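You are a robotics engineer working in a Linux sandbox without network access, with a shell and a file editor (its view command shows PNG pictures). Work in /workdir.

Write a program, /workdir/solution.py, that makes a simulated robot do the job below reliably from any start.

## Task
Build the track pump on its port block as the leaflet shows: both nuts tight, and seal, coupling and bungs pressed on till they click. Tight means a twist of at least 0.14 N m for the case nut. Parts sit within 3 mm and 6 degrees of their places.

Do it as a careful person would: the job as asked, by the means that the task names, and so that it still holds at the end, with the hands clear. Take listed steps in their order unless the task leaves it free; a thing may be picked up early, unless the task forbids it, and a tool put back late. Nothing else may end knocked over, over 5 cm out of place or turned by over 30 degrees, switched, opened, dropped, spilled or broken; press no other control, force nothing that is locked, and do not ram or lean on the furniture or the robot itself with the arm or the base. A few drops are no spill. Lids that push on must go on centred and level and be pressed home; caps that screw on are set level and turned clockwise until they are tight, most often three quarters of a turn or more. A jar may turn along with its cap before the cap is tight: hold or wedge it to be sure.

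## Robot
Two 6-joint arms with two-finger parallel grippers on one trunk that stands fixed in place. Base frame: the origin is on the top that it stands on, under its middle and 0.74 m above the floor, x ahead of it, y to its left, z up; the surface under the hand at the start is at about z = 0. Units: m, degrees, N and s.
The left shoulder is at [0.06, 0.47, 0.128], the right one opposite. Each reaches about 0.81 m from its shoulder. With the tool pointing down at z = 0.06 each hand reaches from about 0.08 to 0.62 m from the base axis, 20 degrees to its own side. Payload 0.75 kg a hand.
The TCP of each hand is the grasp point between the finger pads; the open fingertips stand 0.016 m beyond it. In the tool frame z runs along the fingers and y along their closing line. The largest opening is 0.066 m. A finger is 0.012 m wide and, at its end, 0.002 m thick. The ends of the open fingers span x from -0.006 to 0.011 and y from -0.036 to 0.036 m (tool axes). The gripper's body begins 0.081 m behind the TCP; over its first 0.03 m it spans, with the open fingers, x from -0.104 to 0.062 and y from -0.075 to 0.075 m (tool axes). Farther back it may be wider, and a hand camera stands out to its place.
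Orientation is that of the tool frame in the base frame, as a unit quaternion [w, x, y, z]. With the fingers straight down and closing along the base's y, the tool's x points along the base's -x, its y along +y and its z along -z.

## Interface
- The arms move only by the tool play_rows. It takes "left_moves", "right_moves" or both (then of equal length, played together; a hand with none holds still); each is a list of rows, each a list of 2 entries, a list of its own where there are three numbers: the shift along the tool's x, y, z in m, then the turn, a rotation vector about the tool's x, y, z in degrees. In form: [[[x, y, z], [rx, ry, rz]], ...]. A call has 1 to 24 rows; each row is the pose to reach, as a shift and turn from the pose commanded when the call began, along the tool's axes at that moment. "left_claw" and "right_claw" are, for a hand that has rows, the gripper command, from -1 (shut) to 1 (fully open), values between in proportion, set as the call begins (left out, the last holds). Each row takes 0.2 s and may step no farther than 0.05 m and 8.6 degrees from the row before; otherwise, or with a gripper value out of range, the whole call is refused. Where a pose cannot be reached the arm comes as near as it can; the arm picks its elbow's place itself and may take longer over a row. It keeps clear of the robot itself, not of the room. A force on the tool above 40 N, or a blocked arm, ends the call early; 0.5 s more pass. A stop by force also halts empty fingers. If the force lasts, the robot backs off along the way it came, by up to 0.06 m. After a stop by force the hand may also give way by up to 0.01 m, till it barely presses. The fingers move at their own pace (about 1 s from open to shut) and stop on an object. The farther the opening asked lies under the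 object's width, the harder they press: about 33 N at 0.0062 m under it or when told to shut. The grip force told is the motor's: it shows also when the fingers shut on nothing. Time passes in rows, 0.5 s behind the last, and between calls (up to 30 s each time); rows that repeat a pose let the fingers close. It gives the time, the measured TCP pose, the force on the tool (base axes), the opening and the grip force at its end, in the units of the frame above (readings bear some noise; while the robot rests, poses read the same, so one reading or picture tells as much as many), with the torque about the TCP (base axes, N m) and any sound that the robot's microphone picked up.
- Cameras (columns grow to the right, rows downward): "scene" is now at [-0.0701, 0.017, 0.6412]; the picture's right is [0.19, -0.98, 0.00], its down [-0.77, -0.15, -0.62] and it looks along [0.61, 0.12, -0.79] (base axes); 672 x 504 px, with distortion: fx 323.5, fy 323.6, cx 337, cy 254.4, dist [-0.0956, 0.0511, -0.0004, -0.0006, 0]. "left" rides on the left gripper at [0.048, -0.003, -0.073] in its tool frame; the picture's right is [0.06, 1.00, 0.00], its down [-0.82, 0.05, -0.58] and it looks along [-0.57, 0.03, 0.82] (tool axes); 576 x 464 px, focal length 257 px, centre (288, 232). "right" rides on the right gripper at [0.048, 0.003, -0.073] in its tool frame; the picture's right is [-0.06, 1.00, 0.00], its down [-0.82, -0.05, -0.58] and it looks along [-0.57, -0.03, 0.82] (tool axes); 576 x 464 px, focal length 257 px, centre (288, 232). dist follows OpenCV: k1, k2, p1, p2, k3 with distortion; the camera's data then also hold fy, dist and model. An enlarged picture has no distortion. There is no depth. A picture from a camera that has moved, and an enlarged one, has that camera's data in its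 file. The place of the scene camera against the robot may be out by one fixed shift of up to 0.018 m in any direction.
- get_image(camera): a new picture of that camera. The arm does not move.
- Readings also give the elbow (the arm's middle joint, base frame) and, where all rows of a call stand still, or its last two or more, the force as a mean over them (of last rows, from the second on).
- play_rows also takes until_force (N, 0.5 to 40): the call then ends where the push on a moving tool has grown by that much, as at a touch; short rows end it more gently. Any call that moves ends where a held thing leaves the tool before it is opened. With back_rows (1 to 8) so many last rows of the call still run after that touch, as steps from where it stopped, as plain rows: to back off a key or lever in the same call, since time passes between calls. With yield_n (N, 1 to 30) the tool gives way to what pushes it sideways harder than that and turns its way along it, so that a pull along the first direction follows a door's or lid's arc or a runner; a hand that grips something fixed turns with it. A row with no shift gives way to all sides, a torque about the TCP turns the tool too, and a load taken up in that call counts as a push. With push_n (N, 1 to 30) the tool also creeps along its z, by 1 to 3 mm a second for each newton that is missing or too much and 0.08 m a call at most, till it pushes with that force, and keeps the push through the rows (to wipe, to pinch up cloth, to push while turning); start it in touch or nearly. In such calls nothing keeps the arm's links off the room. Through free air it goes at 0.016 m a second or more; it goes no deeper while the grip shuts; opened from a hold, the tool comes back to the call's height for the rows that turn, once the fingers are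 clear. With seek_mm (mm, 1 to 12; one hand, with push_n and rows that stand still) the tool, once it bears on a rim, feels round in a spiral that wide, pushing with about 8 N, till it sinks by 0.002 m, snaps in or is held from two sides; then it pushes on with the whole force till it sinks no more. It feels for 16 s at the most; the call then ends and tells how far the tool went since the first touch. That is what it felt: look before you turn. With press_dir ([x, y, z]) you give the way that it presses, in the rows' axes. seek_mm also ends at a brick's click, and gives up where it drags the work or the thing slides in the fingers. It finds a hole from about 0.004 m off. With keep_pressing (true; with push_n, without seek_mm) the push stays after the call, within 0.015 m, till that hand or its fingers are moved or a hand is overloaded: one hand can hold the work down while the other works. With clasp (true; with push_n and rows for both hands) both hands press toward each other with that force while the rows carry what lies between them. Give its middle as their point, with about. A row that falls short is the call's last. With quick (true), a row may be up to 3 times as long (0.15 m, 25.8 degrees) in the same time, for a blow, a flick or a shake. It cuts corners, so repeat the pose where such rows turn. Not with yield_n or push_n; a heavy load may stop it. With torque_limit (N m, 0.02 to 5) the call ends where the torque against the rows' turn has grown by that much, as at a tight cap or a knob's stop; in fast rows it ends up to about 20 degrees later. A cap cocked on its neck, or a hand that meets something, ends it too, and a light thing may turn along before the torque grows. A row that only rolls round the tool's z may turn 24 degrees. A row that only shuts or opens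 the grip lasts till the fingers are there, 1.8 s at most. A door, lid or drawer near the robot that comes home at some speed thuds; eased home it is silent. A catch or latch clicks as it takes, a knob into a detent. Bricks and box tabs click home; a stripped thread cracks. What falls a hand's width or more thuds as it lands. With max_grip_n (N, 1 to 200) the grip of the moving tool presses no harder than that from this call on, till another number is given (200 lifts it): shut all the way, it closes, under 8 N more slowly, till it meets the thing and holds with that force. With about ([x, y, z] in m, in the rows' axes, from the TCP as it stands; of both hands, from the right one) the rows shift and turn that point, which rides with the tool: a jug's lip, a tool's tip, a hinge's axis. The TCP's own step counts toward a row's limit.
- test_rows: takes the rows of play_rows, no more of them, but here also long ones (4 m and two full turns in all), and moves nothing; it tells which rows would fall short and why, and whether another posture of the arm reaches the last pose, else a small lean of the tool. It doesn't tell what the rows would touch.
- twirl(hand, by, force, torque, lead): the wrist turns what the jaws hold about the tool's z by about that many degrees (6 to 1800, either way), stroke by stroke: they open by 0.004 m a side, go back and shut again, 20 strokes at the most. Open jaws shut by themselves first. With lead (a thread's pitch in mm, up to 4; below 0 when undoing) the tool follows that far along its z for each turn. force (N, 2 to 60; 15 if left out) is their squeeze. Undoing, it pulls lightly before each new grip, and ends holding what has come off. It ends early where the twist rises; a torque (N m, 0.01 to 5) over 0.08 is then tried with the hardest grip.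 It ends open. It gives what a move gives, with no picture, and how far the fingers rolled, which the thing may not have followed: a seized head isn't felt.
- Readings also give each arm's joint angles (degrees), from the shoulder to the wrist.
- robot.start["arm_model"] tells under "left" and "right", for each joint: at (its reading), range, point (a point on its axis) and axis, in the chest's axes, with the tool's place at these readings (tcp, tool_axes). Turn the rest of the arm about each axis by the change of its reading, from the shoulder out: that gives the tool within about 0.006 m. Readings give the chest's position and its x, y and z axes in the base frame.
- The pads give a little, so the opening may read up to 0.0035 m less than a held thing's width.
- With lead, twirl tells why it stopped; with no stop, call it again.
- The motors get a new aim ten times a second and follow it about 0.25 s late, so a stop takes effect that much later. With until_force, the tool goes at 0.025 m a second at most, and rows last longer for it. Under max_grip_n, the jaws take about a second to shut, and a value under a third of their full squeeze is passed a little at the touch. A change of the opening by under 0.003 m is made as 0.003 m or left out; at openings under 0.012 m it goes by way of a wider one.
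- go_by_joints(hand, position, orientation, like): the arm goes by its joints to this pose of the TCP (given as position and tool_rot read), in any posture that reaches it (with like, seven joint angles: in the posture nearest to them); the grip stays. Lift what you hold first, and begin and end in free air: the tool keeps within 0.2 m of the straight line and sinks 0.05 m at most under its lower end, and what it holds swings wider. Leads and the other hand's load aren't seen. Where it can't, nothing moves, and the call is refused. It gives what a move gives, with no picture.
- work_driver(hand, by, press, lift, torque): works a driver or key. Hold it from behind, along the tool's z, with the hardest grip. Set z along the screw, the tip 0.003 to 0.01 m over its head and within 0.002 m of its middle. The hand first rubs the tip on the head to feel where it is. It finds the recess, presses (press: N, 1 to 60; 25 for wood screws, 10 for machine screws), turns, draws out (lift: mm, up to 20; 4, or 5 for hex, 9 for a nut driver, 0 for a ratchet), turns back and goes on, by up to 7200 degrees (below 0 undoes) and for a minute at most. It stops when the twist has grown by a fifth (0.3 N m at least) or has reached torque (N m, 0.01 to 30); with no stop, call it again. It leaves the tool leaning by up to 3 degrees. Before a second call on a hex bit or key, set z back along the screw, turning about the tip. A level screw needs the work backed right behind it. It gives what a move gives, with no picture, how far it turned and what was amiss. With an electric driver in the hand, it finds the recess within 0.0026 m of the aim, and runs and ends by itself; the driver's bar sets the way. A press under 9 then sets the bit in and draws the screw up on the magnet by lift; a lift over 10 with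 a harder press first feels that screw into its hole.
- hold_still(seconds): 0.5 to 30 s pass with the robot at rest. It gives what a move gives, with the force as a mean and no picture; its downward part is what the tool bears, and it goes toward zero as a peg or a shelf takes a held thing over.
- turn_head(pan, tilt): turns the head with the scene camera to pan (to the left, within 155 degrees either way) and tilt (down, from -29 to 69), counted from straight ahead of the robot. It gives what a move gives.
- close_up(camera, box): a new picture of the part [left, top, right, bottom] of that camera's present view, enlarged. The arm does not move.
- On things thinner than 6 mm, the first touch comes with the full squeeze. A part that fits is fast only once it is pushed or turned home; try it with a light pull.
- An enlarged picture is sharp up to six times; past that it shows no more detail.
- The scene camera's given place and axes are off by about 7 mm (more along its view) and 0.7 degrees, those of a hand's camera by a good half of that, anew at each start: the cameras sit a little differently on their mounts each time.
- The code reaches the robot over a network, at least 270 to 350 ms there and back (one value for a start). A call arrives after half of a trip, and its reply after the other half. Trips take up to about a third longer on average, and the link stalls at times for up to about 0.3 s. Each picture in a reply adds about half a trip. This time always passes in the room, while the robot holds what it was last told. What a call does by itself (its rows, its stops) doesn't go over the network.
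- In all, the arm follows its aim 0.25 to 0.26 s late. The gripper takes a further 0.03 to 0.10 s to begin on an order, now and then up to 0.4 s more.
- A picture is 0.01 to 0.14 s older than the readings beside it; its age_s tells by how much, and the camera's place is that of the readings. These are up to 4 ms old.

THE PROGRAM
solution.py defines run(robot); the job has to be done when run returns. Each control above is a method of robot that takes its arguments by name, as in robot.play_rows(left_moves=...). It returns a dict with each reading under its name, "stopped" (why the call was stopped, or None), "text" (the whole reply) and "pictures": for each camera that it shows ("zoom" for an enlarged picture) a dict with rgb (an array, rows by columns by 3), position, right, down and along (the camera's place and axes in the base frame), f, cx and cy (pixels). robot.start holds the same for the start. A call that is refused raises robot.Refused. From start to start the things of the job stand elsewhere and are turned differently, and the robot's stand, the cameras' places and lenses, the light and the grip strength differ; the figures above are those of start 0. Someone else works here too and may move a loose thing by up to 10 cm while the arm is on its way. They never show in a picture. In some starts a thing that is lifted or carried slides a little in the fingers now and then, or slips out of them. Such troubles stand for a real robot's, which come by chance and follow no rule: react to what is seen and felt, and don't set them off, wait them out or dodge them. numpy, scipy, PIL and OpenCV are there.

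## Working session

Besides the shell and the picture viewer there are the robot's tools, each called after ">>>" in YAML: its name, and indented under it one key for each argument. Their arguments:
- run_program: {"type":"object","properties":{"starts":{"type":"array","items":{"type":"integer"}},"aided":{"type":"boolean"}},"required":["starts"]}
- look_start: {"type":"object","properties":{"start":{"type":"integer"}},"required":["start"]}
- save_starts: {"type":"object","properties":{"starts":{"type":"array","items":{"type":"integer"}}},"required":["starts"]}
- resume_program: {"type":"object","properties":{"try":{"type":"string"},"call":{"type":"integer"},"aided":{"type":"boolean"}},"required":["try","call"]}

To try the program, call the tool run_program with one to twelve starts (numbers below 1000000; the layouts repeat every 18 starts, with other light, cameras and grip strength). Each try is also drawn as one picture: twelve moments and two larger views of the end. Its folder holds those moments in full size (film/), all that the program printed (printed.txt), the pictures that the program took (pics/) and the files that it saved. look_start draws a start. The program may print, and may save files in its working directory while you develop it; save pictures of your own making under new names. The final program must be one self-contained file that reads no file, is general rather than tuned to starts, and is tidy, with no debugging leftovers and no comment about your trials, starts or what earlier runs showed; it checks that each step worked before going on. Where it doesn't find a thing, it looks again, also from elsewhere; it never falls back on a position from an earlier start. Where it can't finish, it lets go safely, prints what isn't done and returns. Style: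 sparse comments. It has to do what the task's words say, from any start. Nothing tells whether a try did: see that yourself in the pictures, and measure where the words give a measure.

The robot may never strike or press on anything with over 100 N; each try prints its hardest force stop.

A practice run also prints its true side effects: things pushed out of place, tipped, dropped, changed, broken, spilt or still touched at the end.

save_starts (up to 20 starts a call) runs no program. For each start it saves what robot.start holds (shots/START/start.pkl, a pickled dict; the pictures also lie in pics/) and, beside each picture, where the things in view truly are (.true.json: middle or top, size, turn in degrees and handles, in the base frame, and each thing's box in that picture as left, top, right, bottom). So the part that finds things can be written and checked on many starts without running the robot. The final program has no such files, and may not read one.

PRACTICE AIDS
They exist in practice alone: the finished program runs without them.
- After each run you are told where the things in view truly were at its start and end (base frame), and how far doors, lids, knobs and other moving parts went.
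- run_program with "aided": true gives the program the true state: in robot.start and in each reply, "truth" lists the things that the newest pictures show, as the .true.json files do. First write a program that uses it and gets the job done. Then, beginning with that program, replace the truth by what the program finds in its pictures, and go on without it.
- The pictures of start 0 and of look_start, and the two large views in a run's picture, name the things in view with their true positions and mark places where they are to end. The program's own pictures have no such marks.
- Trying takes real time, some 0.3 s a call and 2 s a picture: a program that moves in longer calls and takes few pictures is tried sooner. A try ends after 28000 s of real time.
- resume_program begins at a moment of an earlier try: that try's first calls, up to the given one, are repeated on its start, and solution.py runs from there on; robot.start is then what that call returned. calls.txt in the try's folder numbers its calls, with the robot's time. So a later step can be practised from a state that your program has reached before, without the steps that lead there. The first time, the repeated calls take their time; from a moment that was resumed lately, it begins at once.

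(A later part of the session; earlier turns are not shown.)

```bash
cd /workdir && cat src/a_kin.py src/b_solids.py src/c_shapes.py
```

```text
"""Builds the seven-piston track pump on its port block.

Lengths are in millimetres and angles in degrees, except at the robot's interface.
"""
import collections
import contextlib
import functools
import itertools

import cv2
import numpy as np
from scipy.optimize import least_squares
from scipy.spatial import ConvexHull
from scipy.spatial.transform import Rotation


# ---------------------------------------------------------------- poses

UP = np.array([0.0, 0.0, 1.0])
DOWN = np.diag([-1.0, 1.0, -1.0])


def norm(v):
    return float(np.linalg.norm(v))


def unit(v):
    return np.asarray(v, float) / max(norm(v), 1e-12)


def wrap(angle, period=360.0):
    return (angle + period / 2) % period - period / 2


def bearing(v):
    return float(np.degrees(np.arctan2(v[1], v[0])))


def angle_between(a, b):
    return float(np.degrees(np.arccos(np.clip(unit(a) @ unit(b), -1, 1))))


def rot_y(angle):
    c, s = np.cos(np.radians(angle)), np.sin(np.radians(angle))
    return np.array([[c, 0, s], [0, 1.0, 0], [-s, 0, c]])


def rot_z(angle):
    c, s = np.cos(np.radians(angle)), np.sin(np.radians(angle))
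    return np.array([[c, -s, 0], [s, c, 0], [0, 0, 1.0]])


def rot(vector):
    return cv2.Rodrigues(np.radians(np.asarray(vector, float)))[0]


def rot_vector(R):
    return Rotation.from_matrix(R).as_rotvec(degrees=True)


def rot_onto(a, b):
    axis = np.cross(a, b)
    if norm(axis) < 1e-9:
        axis = np.cross(a, [0.6, 0.8, 0.01])
    return rot(unit(axis) * angle_between(a, b))


def pose(p=(0, 0, 0), R=None):
    T = np.eye(4)
    T[:3, 3] = p
    if R is not None:
        T[:3, :3] = R
    return T


def inverse(T):
    return pose(-T[:3, :3].T @ T[:3, 3], T[:3, :3].T)


def apply(T, points):
    return np.asarray(points, float) @ T[:3, :3].T + T[:3, 3]


def shifted(T, shift):
    return pose(T[:3, 3] + shift, T[:3, :3])


def raised(T, height):
    return shifted(T, UP * height)


def twist_pose(x):
    return pose(x[3:], rot(x[:3]))


def small_twist(T):
    turn = np.array([T[2, 1] - T[1, 2], T[0, 2] - T[2, 0], T[1, 0] - T[0, 1]]) / 2
    return np.r_[np.degrees(turn), T[:3, 3]]


def blend(A, B, share):
    turn = rot_vector(B[:3, :3] @ A[:3, :3].T)
    return pose(A[:3, 3] + (B[:3, 3] - A[:3, 3]) * share, rot(turn * share) @ A[:3, :3])


def tilt_of(T):
    return angle_between(T[:3, 2], UP)


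# ---------------------------------------------------------------- arm kinematics

SIDES = ("left", "right")
SHOULDER = {"left": np.array([60.0, 470.0, 128.0]), "right": np.array([60.0, -470.0, 128.0])}
JOINT_SIGN = {"left": np.array([-1.0, 1, 1, -1, 1, -1]), "right": np.ones(6)}
UPPER_ARM, FOREARM, HAND = np.array([59.5, 0.0, 300.0]), 300.0, 199.7
CAMERA_MOUNT = {
    "left": pose([47.6, -2.9, -73.6], rot([-28.10, -26.45, 83.63])),
    "right": pose([47.8, 2.7, -72.0], rot([-26.90, -28.53, 90.20])),
}


def forward(side, q):
    R = rot_z(q[0]) @ rot_y(q[1])
    elbow = SHOULDER[side] + R @ UPPER_ARM
    R = R @ rot_y(q[2])
    wrist = elbow + R[:, 2] * FOREARM
    R = R @ rot_z(q[3]) @ rot_y(q[4]) @ rot_z(q[5])
    return pose(wrist + R[:, 2] * HAND, R)


def solve_joints(side, T):
    w = T[:3, 3] - T[:3, 2] * HAND - SHOULDER[side]
    upper = norm(UPPER_ARM)
    cos_bend = (w @ w - upper ** 2 - FOREARM ** 2) / (2 * upper * FOREARM)
    if abs(cos_bend) > 1:
        return None
    bend, offset = np.arccos(cos_bend), np.arctan2(UPPER_ARM[0], UPPER_ARM[2])
    lift = np.arctan2(np.hypot(w[0], w[1]), w[2]) - np.arctan2(FOREARM * np.sin(bend), upper + FOREARM * cos_bend)
    waist, shoulder, elbow = bearing(w), np.degrees(lift - offset), np.degrees(bend + offset)
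    M = (rot_z(waist) @ rot_y(shoulder + elbow)).T @ T[:3, :3]
    wrist = np.degrees([np.arctan2(M[1, 2], M[0, 2]), np.arccos(np.clip(M[2, 2], -1, 1)), np.arctan2(M[2, 1], -M[2, 0])])
    return np.r_[waist, shoulder, elbow, wrist]


def jacobian(side, q):
    """Rows: shift of the TCP, then turn of the tool, in base axes; columns: one degree of each joint."""
    T = forward(side, q)
    columns = []
    for step in np.eye(6) * 0.01:
        moved = forward(side, q + step)
        turn = small_twist(pose(R=moved[:3, :3] @ T[:3, :3].T))[:3]
        columns.append(np.r_[moved[:3, 3] - T[:3, 3], turn] / 0.01)
    return np.array(columns).T


# ---------------------------------------------------------------- solids and their edges

def grid(*ranges):
    return np.array(list(itertools.product(*ranges)), float)


def spokes(count, first=0.0):
    angles = np.radians(first) + np.arange(count) * 2 * np.pi / count
    return np.c_[np.cos(angles), np.sin(angles), np.zeros(count)]


class Solid:
    """A convex body."""

    def __init__(self, *point_sets):
        points = np.vstack(point_sets)
        hull = ConvexHull(points)
        self.corners, self.faces = points[hull.vertices], points[hull.simplices]
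        self.planes = np.unique(hull.equations.round(4), axis=0)
        self.low, self.high = points.min(0), points.max(0)

    def gaps(self, points):
        return (points @ self.planes[:, :3].T + self.planes[:, 3]).max(1)

    def gap(self, points, limit):
        near = points[np.all((points > self.low - limit) & (points < self.high + limit), axis=1)]
        return min(self.gaps(near).min(), limit) if len(near) else limit

    def hides(self, points, eye, margin):
        height = points @ self.planes[:, :3].T + self.planes[:, 3] - margin
        slope = (eye - points) @ self.planes[:, :3].T + 1e-9
        enter = np.where(slope < 0, -height / slope, 0).max(1)
        leave = np.where(slope > 0, -height / slope, 1).min(1)
        return enter < leave

    def ridges(self):
        """Samples along its edges: point, tangent, and the normals of the two faces."""
        hull, rows = ConvexHull(self.corners), []
        for face, side in itertools.product(range(len(hull.simplices)), range(3)):
            normals = hull.equations[[face, hull.neighbors[face, side]], :3]
            if face < hull.neighbors[face, side] and normals[0] @ normals[1] < 0.9999:
                rows.append(line(*self.corners[np.delete(hull.simplices[face], side)], *normals, 1))
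        return np.vstack(rows)

    def skin(self, spacing):
        points = []
        for a, b, c in self.faces:
            count = int(max(norm(b - a), norm(c - a), norm(c - b)) / spacing * 1.5) + 1
            shares = grid(range(count + 1), range(count + 1))
            points.append(a + shares[shares.sum(1) <= count] @ [b - a, c - a] / count)
        points = np.vstack([self.corners] + points)
        keep = np.unique(np.round(points / spacing), axis=0, return_index=True)[1]
        return np.vstack([self.corners, points[keep]])


def box(x, y, z):
    return Solid(grid(x, y, z))


def drum(radius, bottom, top, x=0.0, y=0.0):
    return Solid(*[spokes(20) * radius + [x, y, z] for z in (bottom, top)])


# The change of colour on crossing an edge along its normal.
ANY = np.zeros(3)
LIGHTER = np.ones(3) / 3
DARKER = -LIGHTER
OFF_BRASS = np.array([-0.7, -0.1, 0.5])
OFF_RED = np.array([-0.6, 0.5, 0.1])


def edge(points, tangents, normals, change):
    """One row for each sample: point, tangent, normal, change of colour."""
    return np.hstack([np.broadcast_to(part, points.shape) for part in (points, tangents, normals, change)])


def circle(radius, z, change, x=0.0, y=0.0):
    out = spokes(int(np.clip(radius * 4, 20, 64)))
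    return edge(out * radius + [x, y, z], np.cross(UP, out), out, change)


def line(start, end, normal, change, fewest=4):
    start, end = np.array(start, float), np.array(end, float)
    count = int(np.clip(norm(end - start) / 1.5, fewest, 24))
    shares = (np.arange(count) + 0.5)[:, None] / count
    return edge(start + shares * (end - start), unit(end - start), normal, change)


def outline(corners, change):
    """The edges of a level polygon whose corners run anticlockwise."""
    return np.vstack([line(a + (b - a) * 0.1, b + (a - b) * 0.1, unit(np.cross(b - a, UP)), change)
                      for a, b in zip(corners, np.roll(corners, -1, axis=0))])


def flanks(eye, radius, bottom, top, change, x=0.0, y=0.0):
    """The two lines that bound an upright cylinder as seen from the eye."""
    sight = np.array([eye[0] - x, eye[1] - y, 0.0])
    if norm(sight) < radius * 1.2:
        return np.zeros((0, 12))
    turn = np.degrees(np.arccos(radius / norm(sight)))
    outs = [rot_z(way * turn) @ unit(sight) for way in (1, -1)]
    return np.vstack([line(out * radius + [x, y, bottom], out * radius + [x, y, top], out, change) for out in outs])


def silhouette(solid, eye):
    rows = solid.ridges
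    one, other = [((eye - rows[:, :3]) * rows[:, k:k + 3]).sum(1) > 0 for k in (6, 9)]
    rows = rows[one != other]
    return edge(rows[:, :3], rows[:, 3:6], rows[:, 6:9] + rows[:, 9:], ANY)


def facing(edges, eye):
    level = (eye - edges[:, :3]) * [1, 1, 0]
    return (level * edges[:, 6:9]).sum(1) / np.linalg.norm(eye - edges[:, :3], axis=1)


def near_side(edges, eye):
    return edges[facing(edges, eye) > 0.02]


def far_side(edges, eye):
    return edges[facing(edges, eye) < -0.02]


class Thing:
    """A shape at a place."""

    def __init__(self, shape, T):
        self.shape, self.pose = shape, T

    @property
    def place(self):
        return self.pose[:3, 3]

    @property
    def top(self):
        return apply(self.pose, UP * self.shape.height)

    @property
    def middle(self):
        return (self.place + self.top) / 2

    @property
    def lies(self):
        return tilt_of(self.pose) > 35

    @property
    def corners(self):
        return apply(self.pose, np.vstack([solid.corners for solid in self.shape.solids]))

    def hides(self, points, eye, margin):
        back = inverse(self.pose)
        points, eye = apply(back, points), apply(back, eye)
        return np.any([solid.hides(points, eye, margin) for solid in self.shape.solids], axis=0)

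    def gap(self, points, limit):
        points = apply(inverse(self.pose), points)
        return min(solid.gap(points, limit) for solid in self.shape.solids)


class Shape:
    """Solids with an origin at the middle of their foot; period is the turn after which they look the same."""

    def __init__(self, name, solids, edges=None, period=0.0):
        self.name, self.solids, self.edges, self.period = name, solids, edges, period
        self.height = max(solid.high[2] for solid in solids)
        self.radius = max(np.linalg.norm(solid.corners[:, :2], axis=1).max() for solid in solids)
        self.extent = np.hypot(self.radius, self.height)

    def exposes(self, points, eye):
        """Which of its own points are in sight; the rims of holes lie a little inside the solids."""
        margins = [np.clip(solid.gaps(points) - 0.3, -1.9, -0.45)[:, None] for solid in self.solids]
        return ~np.any([solid.hides(points, eye, margin) for solid, margin in zip(self.solids, margins)], axis=0)

    def skin(self):
        return np.vstack([solid.skin(5.0) for solid in self.solids])


# ---------------------------------------------------------------- the parts and fixtures

BLOCK_TOP, RING_TOP, STUD_TOP = 28.0, 36.8, 118.0
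STUDS = [np.array([0.0, way * 53.9, 0.0]) for way in (1, -1)]
PORTS = [np.array([-55.9, way * 44.0, BLOCK_TOP]) for way in (1, -1)]


def block_edges(eye):
    top = outline(np.array([[-75.8, -72, BLOCK_TOP], [46, -72, BLOCK_TOP], [46, 72, BLOCK_TOP], [-75.8, 72, BLOCK_TOP]]), ANY)
    base = np.array([[-50.2, -100.2, 0], [50.2, -100.2, 0], [50.2, 100.2, 0], [-50.2, 100.2, 0]])
    edges = [far_side(top, eye), far_side(outline(base + UP * 5, LIGHTER), eye), near_side(outline(base, LIGHTER), eye),
             circle(7.8, BLOCK_TOP, LIGHTER), circle(32.1, RING_TOP, DARKER), circle(29.4, RING_TOP, LIGHTER)]
    edges += [circle(8.2, BLOCK_TOP, LIGHTER, x, y) for x, y, _ in PORTS]
    edges += [near_side(circle(8.1, 7.4, DARKER, x, y), eye) for x, y in grid((-36, 36), (-88, 88))]
    for x, y, _ in STUDS:
        edges += [flanks(eye, 4.08, STUD_TOP - 13, STUD_TOP - 3, DARKER, x, y),
                  far_side(circle(3.3, STUD_TOP, DARKER, x, y), eye)]
    return np.vstack(edges)


BLOCK = Shape("port block", [box((-75.8, 46), (-72, 72), (0, BLOCK_TOP)), box((-50.2, 50.2), (-100.2, 100.2), (0, 5))]
              + [drum(4.08, 0, STUD_TOP, x, y) for x, y, _ in STUDS], block_edges, 360)

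BORES = spokes(7) * 19.3
JAWS = [rot_z(turn) for turn in (0, 120, 240)]
HEXAGON = spokes(6, 30) * 7.5
SQUARE = np.array([[-1.0, -1, 0], [1, -1, 0], [1, 1, 0], [-1, 1, 0]])
FLANGE_TOP = 81.0


def underside(eye, *radii):
    return [circle(radius, 0, ANY) for radius in radii if eye[2] < 0]


def plate_edges(eye):
    return np.vstack([circle(16.8, 6, DARKER), circle(21.75, 6, LIGHTER), far_side(circle(28.7, 5.7, OFF_BRASS), eye),
                      near_side(circle(7.9, 5, LIGHTER), eye), *underside(eye, 7.9, 28.8)])


def barrel_edges(eye, filled=0):
    edges = [circle(28.5, 42, DARKER), circle(7.85, 41.3, LIGHTER), *underside(eye, 7.85, 28.7)]
    edges += [circle(6.2, 41.3, LIGHTER, x, y) for x, y, _ in BORES[filled:]]
    for x, y, _ in BORES[:filled]:
        edges += [circle(4.5, 50, DARKER, x, y), far_side(circle(6, 48.5, OFF_BRASS, x, y), eye)]
    return np.vstack(edges)


def piston_edges(eye):
    return np.vstack([circle(4.5, 42, DARKER), far_side(circle(6, 40.5, OFF_BRASS), eye), flanks(eye, 6, 34.5, 40, OFF_BRASS),
                      near_side(circle(6, 40.5, DARKER), eye), near_side(circle(6, 34, OFF_BRASS), eye),
                      flanks(eye, 6, 3, 32, ANY), near_side(circle(6, 1.5, ANY), eye)])


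def shaft_edges(eye):
    return np.vstack([circle(6, 143, ANY), circle(7.5, 141.5, DARKER), flanks(eye, 7.5, 70, 138, ANY),
                      flanks(eye, 7.5, 3, 70, ANY)])


def bearing_edges(eye):
    return np.vstack([far_side(circle(28, 11.5, ANY), eye), near_side(circle(27.5, 12, DARKER), eye),
                      near_side(circle(28, 0.5, ANY), eye), flanks(eye, 28, 0.5, 11.5, ANY),
                      near_side(circle(7.8, 11, LIGHTER), eye), far_side(circle(9, 12, LIGHTER), eye)])


def case_edges(eye):
    edges = [circle(20.6, 101, DARKER), circle(15.1, 99.8, LIGHTER), *underside(eye, 32.8, 36.8)]
    for way in (1, -1):
        tip = circle(13, FLANGE_TOP, DARKER, way * 54)
        edges += [circle(4.5, FLANGE_TOP, LIGHTER, way * 54), tip[tip[:, 6] * way > 0.45]]
        for side in (1, -1):
            out = np.array([way * 0.444, side * 0.896, 0])
            edges.append(line(out * 37 + UP * FLANGE_TOP, out * 13 + [way * 54, 0, FLANGE_TOP], out, DARKER))
    return np.vstack(edges)


def nut_edges(eye):
    return np.vstack([outline(HEXAGON + UP * 6, DARKER), circle(4.3, 6, LIGHTER)])


def seated_nut_edges(eye):
    """The foot is moved along the line of sight, so that the flange does not seem to hide it."""
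    foot, top = near_side(outline(HEXAGON, DARKER), eye), HEXAGON + UP * 6.5
    foot[:, :3] += (eye - foot[:, :3]) * 2.5 / eye[2]
    return np.vstack([foot, near_side(outline(top, DARKER), eye), far_side(outline(top, ANY), eye)])


def seal_edges(eye):
    return np.vstack([far_side(circle(15, 10.6, OFF_RED), eye), near_side(circle(14.6, 11, DARKER), eye),
                      near_side(circle(7.6, 10.6, LIGHTER), eye), far_side(circle(8.0, 11, LIGHTER), eye),
                      flanks(eye, 15, 0.5, 10.5, OFF_RED), near_side(circle(15, 0.4, OFF_RED), eye)])


def coupling_edges(eye):
    edges = [far_side(circle(16.9, 19.4, LIGHTER), eye), near_side(circle(16.6, 19.8, DARKER), eye),
             flanks(eye, 16.9, 1, 18, ANY), near_side(circle(16.9, 0, LIGHTER), eye), *underside(eye, 7.7, 16.8)]
    for jaw in JAWS:
        edges.append(near_side(outline((SQUARE * [3.7, 4.1, 0] + [11.2, 0, 28.7]) @ jaw.T, DARKER), eye))
        edges.append(far_side(outline((SQUARE * [3.9, 4.3, 0] + [11.2, 0, 28.5]) @ jaw.T, ANY), eye))
    return np.vstack(edges)


def bung_edges(eye):
    return np.vstack([circle(10.7, 24, DARKER), far_side(circle(12, 22.7, OFF_RED), eye), flanks(eye, 12, 12, 22, OFF_RED),
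                      near_side(circle(12, 11, OFF_RED), eye), *underside(eye, 7.8)])


PLATE = Shape("valve plate", [drum(29, 0, 6)], plate_edges)
BARREL = Shape("barrel", [drum(29, 0, 42)], barrel_edges, 360 / 7)
FILLED_BARREL = [Shape("barrel", BARREL.solids + [Solid(drum(6, 42, 48.5, x, y).corners, spokes(20) * 4.5 + [x, y, 50])
                                                  for x, y, _ in BORES[:filled]],
                       functools.partial(barrel_edges, filled=filled), 360 / 7) for filled in range(8)]
PISTON_ROOM = Shape("room that the seated pistons sweep as the barrel turns", [drum(28, 42, 52)])
PISTON = Shape("piston", [Solid(drum(6, 0, 40.5).corners, spokes(20) * 4.5 + UP * 42)], piston_edges)
SHAFT = Shape("shaft", [Solid(drum(7.5, 0, 141.5).corners, spokes(20) * 6 + UP * 143)], shaft_edges)
BEARING = Shape("thrust bearing", [drum(28, 0, 12)], bearing_edges)
CASE = Shape("case", [drum(37, 0, 72), drum(21, 71, 101), Solid(*[
    drum(radius, 71, FLANGE_TOP, x).corners for radius, x in ((13, -54), (37, 0), (13, 54))])], case_edges, 180)
NUT = Shape("nut", [Solid(HEXAGON, HEXAGON + UP * 6)], nut_edges, 60)
SEATED_NUT = Shape("nut", NUT.solids, seated_nut_edges, 60)
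SEAL = Shape("seal", [drum(15, 0, 11)], seal_edges)
COUPLING = Shape("coupling", [drum(17, 0, 20)] + [Solid(box((7.3, 15.1), (-4.3, 4.3), (20, 29)).corners @ jaw.T) for jaw in JAWS],
                 coupling_edges, 120)
BUNG = Shape("bung", [drum(8, 0, 10), Solid(drum(12, 10, 22.7).corners, spokes(20) * 10.7 + UP * 24)], bung_edges)

PLATE_REST = Shape("plate rest", [box((-37, 37), (-30, 30), (0, 5)), box((-37, 37), (-18, 18), (0, 16))])
SHAFT_STAND = Shape("shaft stand", [drum(28, 0, 40), drum(41, 0, 9)])

# The finger's cross-sections: z, then the ranges of x and of y beyond half the opening.
FINGER = [(17.0, (-2.7, 7.3), (0, 1.8)), (-20, (-20, 19.5), (3.3, 23)), (-28, (-25, 22), (4, 25.5)),
          (-38, (-29, 29), (5, 27.5)), (-75, (-21, 24), (8, 27.5))]
PALM = Shape("palm", [box((-25, 25), (-77, 77), (-95, -74)), box((25, 62), (-13, 13), (-94, -68)),
                      box((-120, -40), (-26, 26), (-136, -88)), box((-40, 30), (-32, 32), (-225, -82))])
FINGERS = [Shape("finger", [Solid(*[grid(x, np.array(y) * way, [z]) for z, x, y in sections])
                            for sections in (FINGER[:3], FINGER[2:])]) for way in (1, -1)]


def fingers_at(tool, opening):
    return [Thing(finger, tool @ pose([0, way * opening / 2, 0])) for finger, way in zip(FINGERS, (1, -1))]


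RACK = Shape("rack", [box((-42, 42), (-86, 86), (0, 22)), box((-42, 42), (-105, 105), (0, 8))])
SPANNER = Shape("spanner", [box((-26, 26), (-56, 56), (0, 18)), box((-14, 14), (-90, 90), (0, 24))])
LEAFLET = Shape("leaflet", [Solid(grid((-3, 250), (-215, 215), [0]), grid((175, 250), (-215, 215), [330]))])
```

```bash
cd /workdir && cat src/d_vision.py src/e_calibration.py src/g_room.py
```

```text
# ---------------------------------------------------------------- pictures and edge fitting

class View:
    """A picture without distortion, and the place of its camera."""

    def __init__(self, picture):
        self.rgb = picture["rgb"]
        self.size = np.array(self.rgb.shape[1::-1])
        self.focal, self.centre = picture["f"], np.array([picture["cx"], picture["cy"]]) - 0.5
        axes = np.array([picture["right"], picture["down"], picture["along"]]).T
        self.told = pose(np.array(picture["position"]) * 1000, Rotation.from_matrix(axes).as_matrix())
        self.pose = self.told
        self.blockers, self.any_way_up = [], False
        self.slope_cache = {}

    def image(self):
        return cv2.GaussianBlur(self.rgb.astype(np.float32), (0, 0), 0.7)

    @property
    def eye(self):
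        return self.pose[:3, 3]

    def project(self, points):
        local = apply(inverse(self.pose), points)
        return local[..., :2] / np.maximum(local[..., 2:], 1.0) * self.focal + self.centre

    def pixels_per_mm(self, point):
        return self.focal / max((point - self.eye) @ self.pose[:3, 2], 1.0)

    def on_level(self, pixel, z):
        ray = self.pose[:3, :3] @ np.r_[(np.asarray(pixel) - self.centre) / self.focal, 1]
        return self.eye + ray * (z - self.eye[2]) / ray[2]

    def shows(self, points, border=4):
        pixels = self.project(points)
        seen = np.all((pixels > border) & (pixels < self.size - 1 - border), axis=-1)
        for blocker in self.blockers:
            seen &= ~blocker.hides(points, self.eye, 1.0)
        return seen

    def colours(self, points):
        return sample(self.image, self.project(points)[None])[0]

    def slopes(self, blur):
        """The picture's gradient, scaled so that all clear edges count about the same."""
        blur = round(max(blur, 0.8), 1)
        if blur not in self.slope_cache:
            smooth = cv2.GaussianBlur(self.image, (0, 0), blur)
            dx, dy = [cv2.Sobel(smooth, cv2.CV_32F, *way) * (blur / 8) for way in ((1, 0), (0, 1))]
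            strength = np.sqrt((dx ** 2 + dy ** 2).mean(2, keepdims=True)) + 1.0 + 0.03 * smooth.mean(2, keepdims=True)
            self.slope_cache[blur] = dx / strength, dy / strength
        return self.slope_cache[blur]


def sample(image, pixels, mode=cv2.INTER_LINEAR):
    pixels = pixels.astype(np.float32)
    return cv2.remap(image, pixels[..., 0], pixels[..., 1], mode, borderMode=cv2.BORDER_REPLICATE)


def edge_response(step, change):
    """How well steps of colour, one row for each edge sample, agree with the expected change."""
    signed = np.einsum("nkc,nc->nk", step, change)
    return np.where(change.any(1)[:, None], signed, np.sqrt((step ** 2).mean(2)) * 0.8)


class Trace:
    """The visible edge samples of a thing in a picture; on its side a thing is lit otherwise, and only its hues hold."""

    def __init__(self, view, thing):
        eye = apply(inverse(thing.pose), view.eye)
        edges = thing.shape.edges(eye)
        if thing.lies or view.any_way_up:
            edges = np.vstack([edges] + [silhouette(solid, eye) for solid in thing.shape.solids])
            edges[:, 9:] = np.round(edges[:, 9:] - edges[:, 9:].mean(1, keepdims=True), 2)
        points = apply(thing.pose, edges[:, :3])
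        exposed = thing.shape.exposes(edges[:, :3], eye)
        keep = exposed & view.shows(points)
        self.share = keep.sum() / max(exposed.sum(), 1)
        self.view, self.points, self.change = view, points[keep], edges[keep, 9:]
        self.pixels = view.project(self.points)
        along, out = [view.project(self.points + edges[keep, k:k + 3] @ thing.pose[:3, :3].T * 0.01) - self.pixels
                      for k in (3, 6)]
        across = np.c_[along[:, 1], -along[:, 0]] / (np.linalg.norm(along, axis=1, keepdims=True) + 1e-12)
        self.normals = across * np.where((across * out).sum(1) < 0, -1, 1)[:, None]

    def motion(self, frame):
        """Pixel shifts of the samples for each of the six small twists in the given frame."""
        moves = [frame @ twist_pose(step) @ inverse(frame) for step in np.eye(6) * 0.01]
        return np.stack([self.view.project(apply(move, self.points)) - self.pixels for move in moves], axis=2) / 0.01

    def scores(self, shifts, blur):
        pixels = self.pixels[:, None] + shifts
        dx, dy = [sample(slope, pixels) for slope in self.view.slopes(blur)]
        step = dx * self.normals[:, None, :1] + dy * self.normals[:, None, 1:]
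        return edge_response(step, self.change).sum(0) / (len(pixels) + 5)

    def offsets(self, reach):
        """Distance along each normal to the best edge of the picture, and that edge's strength."""
        steps = np.arange(-reach - 1.5, reach + 1.51, 0.5)
        along = np.c_[-self.normals[:, 1], self.normals[:, 0]]
        profile = sum(sample(self.view.image, (self.pixels + k * along)[:, None] + self.normals[:, None] * steps[:, None],
                             cv2.INTER_CUBIC) for k in (-1, 0, 1)) / 3
        response, steps = edge_response(profile[:, 3:] - profile[:, :-3], self.change), steps[2:-2] + 0.25
        steps = np.r_[steps[0] - 0.5, steps]
        inner = response[:, 1:-1]
        peaks = (inner >= response[:, 2:]) & (inner > response[:, :-2]) & (inner > 0)
        merit = peaks * np.sqrt(np.abs(inner)) * np.exp(-(steps[1:-1] / reach) ** 2)
        rows, best = np.arange(len(merit)), merit.argmax(1) + 1
        before, peak, after = [response[rows, best + k] for k in (-1, 0, 1)]
        fine = np.clip(0.5 * (before - after) / (before - 2 * peak + after - 1e-9), -1, 1)
        return steps[best] + 0.5 * fine, peak * (merit.max(1) > 0)


def twisted(T, frame, twist):
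    return frame @ twist_pose(twist) @ inverse(frame) @ T


def search(view, shape, starts, frame, twists, step):
    """The best of the start poses, each moved by each twist, with its score; step is the twists' spacing."""
    best, best_score = starts[0], -1.0
    for T in starts:
        trace = Trace(view, Thing(shape, T))
        if len(trace.points) < 8:
            continue
        blur = 0.6 * step * view.pixels_per_mm(trace.points.mean(0))
        motion = trace.motion(frame)
        for part in np.array_split(twists, len(twists) // 4000 + 1):
            scores = trace.scores(np.einsum("nak,mk->nma", motion, part), blur)
            if scores.max() > best_score:
                best, best_score = twisted(T, frame, part[scores.argmax()]), scores.max()
    return best, best_score


class Fit:
    """Pulls a shape onto the edges of a picture; spread tells how far each twist in the frame may be from zero."""

    def __init__(self, view, shape, T, frame, spread, reach, prior=None):
        prior = T if prior is None else prior
        stiffness = np.diag(1 / np.asarray(spread, float) ** 2)
        self.pose, self.support, self.count, self.share, self.information = T, 0.0, 0, 0.0, np.zeros((6, 6))
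        for reach in np.maximum(reach * np.array([1.0, 0.7, 0.45, 0.3, 0.2]), 2.0):
            trace = Trace(view, Thing(shape, self.pose))
            if len(trace.points) < 8:
                return
            offsets, strength = trace.offsets(reach)
            slopes = np.einsum("nak,na->nk", trace.motion(frame), trace.normals)
            scatter = np.hypot(0.12 * reach + 0.25, 0.15 * view.pixels_per_mm(trace.points.mean(0)))
            trust = np.clip((strength - 3) / 15, 0, 1) / scatter ** 2
            drift, twist = small_twist(inverse(frame) @ self.pose @ inverse(prior) @ frame), np.zeros(6)
            for scale in np.array([1.0, 0.5, 0.3, 0.2, 0.2]) * reach:
                weights = trust / (1 + ((offsets - slopes @ twist) / scale) ** 2) ** 2
                self.information = slopes.T @ (slopes * weights[:, None])
                twist = np.linalg.solve(self.information + stiffness, slopes.T @ (weights * offsets) - stiffness @ drift)
            self.pose = twisted(self.pose, frame, twist)
        self.share, self.count = trace.share, len(offsets)
        matched = (np.abs(offsets - slopes @ twist) < max(scatter, 1.0)) & (strength > 3)
        self.support = float(np.average(matched, weights=np.where(trace.change.any(1), 1.0, 0.4)))


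# ---------------------------------------------------------------- calibration on the port block

def span(limit, step):
    count = int(round(limit / step))
    return np.arange(-count, count + 1) * step


def sight_block(view, block, doubt):
    """Fits the block in a picture whose camera may be off by so many degrees."""
    middle = apply(block, UP * BLOCK_TOP)
    frame = pose(view.eye, rot_onto(UP, unit(middle - view.eye)))
    distance = norm(middle - view.eye)
    step = np.degrees(2.5 / distance)
    twists = grid(span(doubt, step), span(doubt, step), span(doubt * 0.6, 2.0), [0], [0], span(doubt * 1.5, 8.0))
    found, _ = search(view, BLOCK, [block], frame, twists, 2.5)
    reach = 4 * view.pixels_per_mm(middle)
    found = Fit(view, BLOCK, found, block, [5, 5, 5, 20, 20, 20], reach).pose
    return Fit(view, BLOCK, found, block, [5, 5, 5, 20, 20, 20], reach / 2)


class Calibration:
    """The errors of an arm's joint readings (6), of its camera's mount (6) and of its foot's place (2)."""

    SPREAD = np.array([1.5, 0.6, 0.6, 3, 3, 3, 0.4, 0.4, 0.4, 4, 4, 4, 15, 15])
    SCATTER = np.diag([0.06, 0.06, 0.06, 0.2, 0.2, 0.2]) ** 2

    def __init__(self, side):
        self.side, self.sightings, self.touches = side, [], []
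        self.adopt(np.zeros(14))

    def adopt(self, errors):
        self.errors, self.offsets, self.foot = errors, errors[:6], np.r_[errors[12:], 0]
        self.mount = CAMERA_MOUNT[self.side] @ twist_pose(errors[6:12])

    def tool(self, joints):
        return shifted(forward(self.side, joints + self.offsets), self.foot)

    def joints(self, tool):
        joints = solve_joints(self.side, shifted(tool, -self.foot))
        return None if joints is None else joints - self.offsets

    def camera(self, joints):
        return self.tool(joints) @ self.mount

    def add(self, view, fit, block):
        doubt = np.linalg.inv(fit.information + np.eye(6) * 1e-3) + self.SCATTER
        weight = np.linalg.cholesky(np.linalg.inv(doubt)).T
        self.sightings.append((view.joints, inverse(view.pose) @ fit.pose, inverse(block), weight))
        self.solve()

    def add_touch(self, joints, point, height):
        self.touches.append((joints, point, height))
        self.solve()

    def solve(self):
        self.adopt(least_squares(self.misfit, self.errors, loss="soft_l1", f_scale=2.5, xtol=1e-5).x)

    def misfit(self, errors):
        self.adopt(errors)
        terms = [weight @ small_twist(back @ self.camera(joints) @ seen) for joints, seen, back, weight in self.sightings]
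        touches = [(apply(self.tool(joints), point)[2] - height) / 0.3 for joints, point, height in self.touches]
        return np.concatenate(terms + [touches, errors / self.SPREAD])


# ---------------------------------------------------------------- keeping clear

POST = Shape("camera post", [drum(56, 0, 20), Solid(spokes(12) * 44, spokes(12) * 30 + [-140, 0, 560])])
ARM_FOOT = Shape("arm foot", [drum(112, 0, 25), drum(62, 0, 150), box((-200, 0), (-55, 55), (0, 75))])


def hand_points(tool, opening):
    return np.vstack([apply(tool, PALM.skin)] + [apply(f.pose, f.shape.skin) for f in fingers_at(tool, opening)])


def clearance(points, obstacles, limit):
    low, high = points.min(0) - limit, points.max(0) + limit
    near = [thing for thing in obstacles if np.all(thing.place - thing.shape.extent < high)
            and np.all(thing.place + thing.shape.extent > low)]
    return min([limit] + [thing.gap(points, limit) for thing in near])


def link_clearance(arm, joints, obstacles):
    q = joints + arm.calibration.offsets
    elbow = SHOULDER[arm.side] + rot_z(q[0]) @ rot_y(q[1]) @ UPPER_ARM
    wrist = apply(arm.calibration.tool(joints), [0, 0, -HAND])
    spine = np.vstack([np.linspace(SHOULDER[arm.side], elbow, 12)[5:], np.linspace(elbow, wrist, 16)])
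    return min(clearance(spine, obstacles, 80.0), spine[:, 2].min()) - 40


def in_stairs(start, end):
    """Stretched out, the friction of shoulder and elbow together passes for a large force; so they move in turn."""
    bend = min(end[2], 72) - start[2]
    lift = min(start[1] - end[1], 0.7 * bend + 3)
    if bend < 1 or lift < 1:
        return [end]
    lifted = start + [0, -lift, 0, 0, min(lift, JOINT_HIGH[4] - start[4]), 0]
    return [lifted] * 3 + [lifted + [0, 0, bend, 0, -bend, 0]] * 2 + [end]


def route(arm, goal, obstacles, opening, load=None, gently=False):
    """Joint positions that lead over everything to the goal; load is the held thing, placed in the tool's frame."""
    points = hand_points(np.eye(4), opening)[::3]
    if load is not None:
        points = np.vstack([points, apply(load.pose, load.shape.skin[::2])])

    def room_at(joints):
        moved = apply(arm.calibration.tool(joints), points)
        return min(clearance(moved, obstacles, 25.0), moved[:, 2].min(), link_clearance(arm, joints, obstacles))

    def over(joints, height):
        tool = arm.calibration.tool(joints)
        rise = max(height - apply(tool, points)[:, 2].min(), 0)
        inward = unit((SHOULDER[arm.side] - tool[:3, 3]) * [1, 1, 0])
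        steps = []
        for share in (0.33, 0.67, 1.0):
            place = tool[:3, 3] + UP * rise * share
            options = (arm.calibration.joints(pose(place + inward * max(k - 10, 0) * 10, rot(np.cross(UP, inward) * min(k, 10) * 3)
                                                   @ tool[:3, :3])) for k in range(50))
            steps.append(next((q for q in options if joint_margin(q) > min(10, joint_margin(joints) - 1)
                               and q[2] > min(50, joints[2] + 6 * share * (rise > 0) - 1)), joints))
        return steps

    ends = [(end, arm.calibration.tool(end)[:3, 3], room_at(end)) for end in (arm.joints, goal)]
    best, best_room = None, -np.inf
    for height in (0, 70, 105, 140, 175, 215, 260):
        waypoints = [arm.joints] + over(arm.joints, height) + over(goal, height)[::-1] + [goal]
        waypoints = [b for a, b in zip([np.inf] + waypoints, waypoints) if np.abs(b - a).max() > 1e-3]
        if gently:
            waypoints = waypoints[:1] + [q for a, b in zip(waypoints, waypoints[1:]) for q in in_stairs(a, b)]
        spare = np.inf
        for joints in (q for a, b in zip(waypoints, waypoints[1:]) for q in arm.rows_between(a, b, 20.0)):
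            place = arm.calibration.tool(joints)[:3, 3]
            wanted = min([18.0] + [room - 2 + 0.15 * norm(place - end) for _, end, room in ends])
            spare = min(spare, room_at(joints) - wanted)
            if spare < best_room:
                break
        if spare > best_room:
            best, best_room = waypoints[1:] or [goal], spare
        if spare >= 0:
            break
    if best_room < -8:
        raise Trouble("no free way for the %s arm" % arm.side)
    return best
```

```bash
cd /workdir && cat src/h_finding.py
```

```text
# ---------------------------------------------------------------- finding things

TABLE = np.array([[-70.0, 800.0], [-700.0, 700.0]])
LEAST_MERIT = 0.12

# Colours against the mat's: least and most brightness, redness, blueness, tolerance.
MAT = (-9, 9, 0, 0, 0.10)
PALE = (-0.05, 9, 0.19, 0.16, 0.12)
GREY = (-9, 9, 0.17, 0.14, 0.12)
DARK = (-9, -0.1, 0.18, 0.19, 0.12)
STEEL = (-9, -0.1, 0.13, 0.08, 0.09)
BLUE = (-9, 0.2, 0.06, 0.23, 0.08)
BRASS = (-9, 9, 0.30, -0.48, 0.26)
BROWN = (-9, 9, 0.66, -0.03, 0.2)
RED = (-9, 9, 1.25, 0.14, 0.5)
WOOD = (-9, 9, 0.37, -0.07, 0.11)


def plan_view(views, area, scale=1.3):
    """Joins pictures from one place into one that looks straight down, with so many pixels to a millimetre."""
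    eye, size = views[0].eye, np.int32((area[:, 1] - area[:, 0]) * scale)
    cy, cx = (area[:, 1] - eye[:2]) * scale
    lens = np.array([[0, -1, -(cx - 0.5) / eye[2] / scale], [-1, 0, -(cy - 0.5) / eye[2] / scale], [0, 0, -1 / eye[2] / scale]])
    rgb = np.zeros((*size, 3), np.uint8)
    for view in views:
        rays = view.pose[:3, :3] @ [[1, 0, -view.centre[0]], [0, 1, -view.centre[1]], [0, 0, view.focal]]
        cv2.warpPerspective(view.rgb, lens @ rays, rgb.shape[1::-1], rgb, borderMode=cv2.BORDER_TRANSPARENT)
    return View(dict(rgb=rgb, f=eye[2] * scale, cx=cx, cy=cy, position=eye / 1000, right=[0, -1, 0], down=[-1, 0, 0], along=-UP))


def tones(image):
    """Brightness, redness and blueness against those of the mat."""
    r, g, b = np.moveaxis(np.log(image + 10), -1, 0)
    tone = np.stack([np.log(image.max(-1) + 10), r - g, b - g], axis=-1)
    some = tone[::4, ::4][image[::4, ::4].any(-1)]
    greyness = some[:, 1:].max(1)
    mat = np.median(some[greyness <= np.percentile(greyness, 20)], axis=0)
    return tone - np.median(some[np.abs(some - mat)[:, 1:].max(1) < 0.09], axis=0)


def likeness(tone, colour):
    least, most, red, blue, tolerance = colour
    near = np.clip(1.5 - np.hypot(tone[..., 1] - red, tone[..., 2] - blue) / tolerance, 0, 1)
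    return np.float32(near * np.clip(np.minimum(tone[..., 0] - least, most - tone[..., 0]) * 5 + 0.5, 0, 1))


def patch(x, y, z):
    return grid(np.arange(x[0], x[1] + 0.1, 1.5), np.arange(y[0], y[1] + 0.1, 1.5), [z])


def ring(inner, outer, z):
    points = grid(span(outer, 0.7), span(outer, 0.7), [z])
    radius = np.hypot(points[:, 0], points[:, 1])
    return points[(radius >= inner) & (radius <= outer)]


def both_sides(points):
    return np.vstack([points, points * [-1, -1, 1]])


def beside(x, y, z):
    return np.vstack([patch(x, y, z), patch(x, y, z) * [1, -1, 1]])


def around(places, radius):
    return np.vstack([ring(0, radius, 0) + place for place in places])


class Stance:
    """A way for a shape to rest; it is known by level patches that have or lack a colour."""

    def __init__(self, shape, has, lacks, turns=(0,), cell=1.0, rest=np.eye(4)):
        self.shape, self.turns, self.cell, self.rest = shape, turns, cell, rest
        self.marks = [(colour, points, True) for colour, points in has] + [(colour, points, False) for colour, points in lacks]
        self.turn_doubt = shape.period / 2 if len(turns) == 1 else turns.step


def lying(shape, radius):
    """The pose of a round part on its side, with its top toward x and its middle over the origin."""
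    return pose([-shape.height / 2, 0, radius], rot_y(90) @ rot_z(90))


class Lying(Stance):
    """A part of one colour on its side, rolled by one of the given angles; its outline tells which way it points."""

    def __init__(self, shape, radius, colour, rolls=(0,)):
        length = (-0.35 * shape.height, 0.35 * shape.height)
        super().__init__(shape, [(colour, patch(length, (-0.5 * radius, 0.5 * radius), radius))],
                         [(colour, beside(length, (1.8 * radius, 1.8 * radius + 4), radius))],
                         range(0, 180, 4), shape.extent / 60 + 1, lying(shape, radius))
        self.colour, self.rolls, self.turn_doubt = colour, rolls, 600 / shape.extent


BLOCK_STANCE = Stance(BLOCK, [(BLUE, np.vstack([patch((-68, -36), (-30, 30), 28), both_sides(patch((14, 38), (40, 66), 28))])),
                              (DARK, both_sides(patch((-24, 24), (84, 96), 5)))],
                      [(BLUE, np.vstack([patch((54, 70), (-66, 66), 28), patch((-112, -96), (-66, 66), 28)]))], range(0, 360, 4), 3)
FIXTURES = [
    Stance(LEAFLET, [(PALE, patch((0, 6), (-195, 195), 5)), (MAT, patch((-14, -7), (-195, 195), 0))],
           [(PALE, np.vstack([patch((0, 12), y, 5) for y in ((-235, -215), (215, 235))]))], range(0, 360, 2), 4),
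    Stance(RACK, [(PALE, patch((-41, 41), (-85, 85), 22)), (PALE, both_sides(patch((-38, 38), (90, 100), 5)))],
           [(PALE, both_sides(patch((47, 56), (-100, 100), 11))), (PALE, both_sides(patch((-40, 40), (106, 114), 3)))], range(0, 180, 3), 2),
    Stance(SPANNER, [(WOOD, both_sides(patch((10, 24), (-54, 54), 5)))],
           [(WOOD, both_sides(patch((30, 38), (-54, 54), 3))), (WOOD, patch((-3, 3), (-70, 70), 20))], range(0, 180, 6), 2),
    Stance(PLATE_REST, [(WOOD, np.vstack([both_sides(patch((25, 35), (-28, 28), 5))]))],
           [(WOOD, both_sides(patch((-35, 35), (34, 42), 3))), (MAT, patch((-35, 35), (-28, 28), 5))], range(0, 180, 10), 2),
]
STANCES = [
    Stance(CASE, [(PALE, ring(16, 20, 101)), (PALE, both_sides(patch((36, 47), (-13, 13), 81))), (PALE, both_sides(patch((60, 64), (-5, 5), 81)))],
           [(PALE, around([[54, 0, 81], [-54, 0, 81], [0, 0, 95]], 3))], range(0, 180, 4), 2),
    Stance(BARREL, [(PALE, np.vstack([ring(9, 12, 42), ring(26, 27.5, 42)]))],
           [(PALE, around(BORES + UP * 42, 4)), (PALE, ring(0, 5, 42))], range(0, 51, 6), 1.5),
    Stance(PLATE, [(BRASS, ring(23, 27, 22)), (BRASS, ring(10, 15, 22))], [(BRASS, ring(33, 37, 20))], rest=pose(UP * 16)),
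    Stance(PLATE, [(BRASS, ring(23, 27, 6)), (BRASS, ring(10, 15, 6))], [(BRASS, ring(33, 37, 4)), (WOOD, ring(34, 38, 0))]),
    Stance(SHAFT, [(PALE, ring(0, 4, 148)), (STEEL, ring(0, 4, 105)), (STEEL, ring(0, 4, 75)), (PALE, ring(12, 18, 40))], [],
           rest=pose(UP * 5)),
    Stance(BEARING, [(DARK, ring(11, 26, 12))], [(DARK, ring(33, 37, 6))], cell=1.5),
    Stance(COUPLING, [(DARK, ring(0, 15, 20)), (DARK, ring(0, 13, 3))], [(DARK, ring(26, 30, 14))], cell=1.5),
    Stance(BUNG, [(RED, ring(0, 10, 24))], [(RED, ring(17, 20, 20))]),
    Stance(SEAL, [(BROWN, ring(9, 14, 11))], [(BROWN, ring(19, 22, 8))]),
    Stance(PISTON, [(BRASS, ring(0, 4, 42))], [(BRASS, ring(10, 12, 39))]),
    Stance(PISTON, [(BRASS, patch((15, 19), (-4, 4), 9))], [(BRASS, ring(10, 12, 7) + [17, 0, 0]), (MAT, patch((-17, 10), (-3, 3), 10))],
           range(0, 360, 10), rest=lying(PISTON, 6)),
    Stance(NUT, [(PALE, ring(4.8, 6.3, 6))], [(PALE, ring(0, 2.5, 6)), (PALE, ring(10.5, 12.5, 4))]),
]
FALLEN_STANCES = [
    Lying(CASE, 37, GREY, (-24, -8, 8, 24)), Lying(BARREL, 29, GREY), Lying(SHAFT, 7.5, GREY),
    Lying(COUPLING, 17, DARK, (0, 30, 60, 90)), Lying(BUNG, 12, RED),
]


class Finder:
    """Finds things in pictures from one place: on an area of the table, or on top of a base that stands there."""

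    def __init__(self, views, area, known, base=None):
        self.area, self.level, self.view = area, 0.0, plan_view(views, area + [-60, 60])
        if base:
            corners = apply(base.pose, base.shape.solids[0].corners)
            self.area, self.level = np.c_[corners.min(0), corners.max(0)][:2], corners[:, 2].max()
        self.view.blockers = views[0].blockers + list(known)
        self.view.blockers += [Thing(PISTON_ROOM, thing.pose) for thing in known if thing.shape in FILLED_BARREL[1:]]
        self.likeness = functools.cache(functools.partial(likeness, tones(self.view.image)))

    def candidates(self, stance, count):
        """Free places at which the stance's colours match best, with their scores."""
        xs, ys = [np.arange(low, high, stance.cell) for low, high in self.area]
        places = np.stack([*np.meshgrid(xs, ys, indexing="ij"), np.full((len(xs), len(ys)), self.level)], axis=-1)
        layers = [sample(cv2.GaussianBlur(self.likeness(colour), (0, 0), 0.5 * stance.cell),
                         self.view.project(places + UP * points[0, 2])) for colour, points, _ in stance.marks]
        best, best_turn = np.zeros((2, len(xs), len(ys)), np.float32)
        for turn in stance.turns:
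            score = 1.0
            for layer, (_, points, has) in zip(layers, stance.marks):
                cells = np.round((points @ rot_z(turn).T)[:, :2] / stance.cell).astype(int)
                reach = np.abs(cells).max(0)
                kernel = np.zeros(2 * reach + 1, np.float32)
                np.add.at(kernel, tuple((cells + reach).T), 1 / len(cells))
                share = cv2.filter2D(layer, -1, kernel, borderType=cv2.BORDER_CONSTANT)
                score = score * (share if has else 1 - share)
            best, best_turn = np.maximum(best, score), np.where(score > best, turn, best_turn)
        found = []
        for _ in range(count + 40):
            cell = np.unravel_index(best.argmax(), best.shape)
            if best[cell] < 0.08 or len(found) == count:
                break
            T = pose(places[cell], rot_z(best_turn[cell]))
            in_sight = self.view.shows(apply(T, stance.marks[0][1][::7] + UP * 3)).mean() > 0.4
            if in_sight and self.is_free(Thing(stance.shape, T @ stance.rest)):
                found.append((float(best[cell]), T @ stance.rest))
            cv2.circle(best, (int(cell[1]), int(cell[0])), int(max(stance.shape.radius * 0.8, 9) / stance.cell), 0, -1)
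        return found

    def is_free(self, thing):
        """Whether it takes neither the room of a known thing nor, in the picture, the top of one of its kind."""
        skin = apply(thing.pose, thing.shape.skin[::2])
        upper = np.linspace(thing.place, thing.top, 12)[3:-3] if thing.lies else skin[skin[:, 2] >= skin[:, 2].mean()]
        tops = [self.view.project(other.top) for other in self.view.blockers if other.shape is thing.shape]
        apart = 1.5 * thing.shape.radius * self.view.pixels_per_mm(thing.top)
        return clearance(upper, self.view.blockers, 5) > -3 and all(norm(top - self.view.project(thing.top)) > apart for top in tops)

    def match_outline(self, stance, T):
        """How well a lying part's outline near this pose can cover its colour, and where; once for each way round."""
        middle = apply(T, UP * stance.shape.height / 2)
        pixel, scale = self.view.project(middle), self.view.pixels_per_mm(middle)
        half, slack = int(1.2 * stance.shape.extent * scale) + 6, int(0.3 * stance.shape.extent * scale)
        window = cv2.getRectSubPix(self.likeness(stance.colour), (2 * (half + slack) + 1,) * 2, pixel.tolist())
        matches = []
        for turn, roll in itertools.product(range(0, 360, 5), stance.rolls):
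            turned = twisted(T, pose(middle), np.r_[0, 0, turn, 0, 0, 0]) @ pose(R=rot_z(roll))
            inside = np.zeros((2 * half + 1,) * 2, np.float32)
            for solid in stance.shape.solids:
                corners = self.view.project(apply(turned, solid.corners)) - pixel + half
                cv2.fillConvexPoly(inside, cv2.convexHull(np.int32(corners * 16)), 1, shift=4)
            rim = cv2.dilate(inside, np.ones((11, 11))) - inside
            within, outside = [cv2.matchTemplate(window, mask / mask.sum(), cv2.TM_CCORR) for mask in (inside, rim)]
            _, score, _, shift = cv2.minMaxLoc(within * (1 - outside))
            matches.append((score, pose(self.view.on_level(pixel + shift - slack, middle[2]) - middle) @ turned))
        matches.sort(key=lambda match: -match[0])
        return [matches[0], next(match for match in matches if match[1][:3, 2] @ matches[0][1][:3, 2] < 0)]

    def examine(self, stance, T):
        """How well the edges match near this pose, and where."""
        shape, half = stance.shape, stance.turn_doubt
        frame = pose(apply(T @ inverse(stance.rest), stance.marks[0][1].mean(0)))
        starts = [twisted(T, frame, np.r_[0, 0, turn, 0, 0, 0]) for turn in span(half, min(half / 3, 8) or 1)]
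        found, score = search(self.view, shape, starts, frame, grid([0], [0], [0], span(4, 0.8), span(4, 0.8), [0]), 0.8)
        fit = Fit(self.view, shape, found, frame, [0.1, 0.1, 5 if half else 0.01, 3, 3, 0.1], 2.0)
        if shape is SHAFT and isinstance(stance, Lying):
            score *= self.spline_contrast(fit.pose)
        return score * fit.support, fit.pose

    def spline_contrast(self, T):
        """The splines at the shaft's top are darker than the stretch below them."""
        plain, splined = [apply(T, grid(span(4, 1), [0], range(z, z + 10))) for z in (108, 130)]
        contrast = self.view.colours(plain).mean() / max(self.view.colours(splined).mean(), 1)
        return np.clip(contrast, 0.8, 1.5) if self.view.shows(np.vstack([plain, splined])).mean() > 0.9 else 1.1

    def fixture(self, stance):
        found = [Thing(stance.shape, T) for _, T in self.candidates(stance, 1)]
        self.view.blockers += found
        return found

    def parts(self, stances, count, doubted):
        """The best finds, but for those that a closer look has not borne out."""
        options = []
        for stance in stances:
            matches = self.candidates(stance, count + 4)
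            if isinstance(stance, Lying):
                matches = [match for _, T in matches for match in self.match_outline(stance, T)]
            for colour_match, T in matches:
                edge_match, T = self.examine(stance, T)
                thing = Thing(stance.shape, T)
                if all(norm(other.top - thing.top) > 10 for other in doubted if other.shape is thing.shape):
                    options.append((colour_match * edge_match, thing))
        found = []
        for merit, thing in sorted(options, key=lambda option: -option[0]):
            if merit > LEAST_MERIT and len(found) < count and self.is_free(thing):
                found.append(thing)
                self.view.blockers.append(thing)
        return found


# ---------------------------------------------------------------- parts that may have tumbled

REVERSIBLE = (BEARING, SEAL, NUT)


def attitudes(shape):
    for tilt in range(0, 91 if shape in REVERSIBLE else 181, 15):
        azimuths = np.linspace(0, 360, max(round(24 * np.sin(np.radians(tilt))), 1), endpoint=False)
        for azimuth, roll in itertools.product(azimuths, np.arange(0, max(shape.period - 1, 1), 20)):
            yield rot_z(azimuth) @ rot_y(tilt) @ rot_z(roll - azimuth)


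def rough_poses(views, shape, middle, step):
    """For each attitude, the place near the middle where the edges of all pictures agree most; the best ones first."""
    offsets, shifts, found = grid(*[span(10 * step, step)] * 3), grid(*[range(-12, 13)] * 2), []
    cells = [step * view.pixels_per_mm(middle) for view in views]
    spots = [(view.project(middle + offsets) - view.project(middle))[None, :, ::-1] / cell + 12 for view, cell in zip(views, cells)]
    for R in attitudes(shape):
        thing, total = Thing(shape, pose(middle, R) @ pose(-UP * shape.height / 2)), np.zeros(len(offsets))
        for view, cell, spot in zip(views, cells, spots):
            trace = Trace(view, thing)
            if len(trace.points) >= 8:
                scores = (trace.scores(shifts[None] * cell, 0.6 * cell) - TAU) * len(trace.points)
                total += sample(np.pad(np.float32(scores.reshape(25, 25)), 1, constant_values=-99), spot + 1)[0]
        found.append((total.max(), shifted(thing.pose, offsets[total.argmax()])))
    return [T for _, T in sorted(found, key=lambda option: -option[0])]


def crossing(eyes, points):
    """Where the lines of sight through the points meet."""
    across = [np.eye(3) * 1.001 - np.outer(unit(point - eye), unit(point - eye)) for eye, point in zip(eyes, points)]
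    return np.linalg.solve(sum(across), sum(matrix @ point for matrix, point in zip(across, points)))


def at_rest(thing, eye, obstacles):
    """The pose squared up and moved along the line of sight onto its support, where that takes little."""
    axis, sight = thing.pose[:3, 2], (eye - thing.middle) / (eye - thing.middle)[2]
    square = rot_z(bearing(axis)) @ rot_y(round(tilt_of(thing.pose) / 90) * 90) @ UP
    squared = twisted(thing.pose, pose(thing.middle), np.r_[rot_vector(rot_onto(axis, square)), 0, 0, 0])
    for T in [squared] * (angle_between(axis, square) < 10) + [thing.pose]:
        skin = apply(T, thing.shape.skin)
        rises = span(3.5, 0.5)
        free = [clearance(skin + sight * rise, obstacles, 1.0) > -0.3 for rise in rises]
        if skin[:, 2].min() < 5:
            return shifted(T, -sight * skin[:, 2].min())
        if any(free) and not free[0]:
            return shifted(T, sight * rises[free.index(True)])
    return thing.pose


def fit_freely(views, thing, step, obstacles):
    """Refines a rough pose; returns the amount of matching edge, the share of it, and the thing."""
    for reach, turn in ((2.0, 8), (1.2, 4), (0.8, 0.2)):
        fits = []
        for view in views:
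            frame = pose(thing.middle, rot_onto(UP, thing.middle - view.eye))
            fits.append(Fit(view, thing.shape, thing.pose, frame, [turn, turn, turn, 2 * step, 2 * step, 0.1],
                            reach * step * view.pixels_per_mm(thing.middle)))
            thing = Thing(thing.shape, fits[-1].pose)
        if turn > 1:
            middles = [Thing(thing.shape, fit.pose).middle for fit in fits]
            thing = Thing(thing.shape, shifted(thing.pose, crossing([view.eye for view in views], middles) - thing.middle))
        if turn == 4:
            thing.pose = at_rest(thing, np.mean([view.eye for view in views], axis=0), obstacles)
    counts, supports = np.array([(fit.count, fit.support) for fit in fits]).T
    return counts @ (supports - 0.4), counts @ supports / (counts.sum() + 10), thing
TAU=0.3
```

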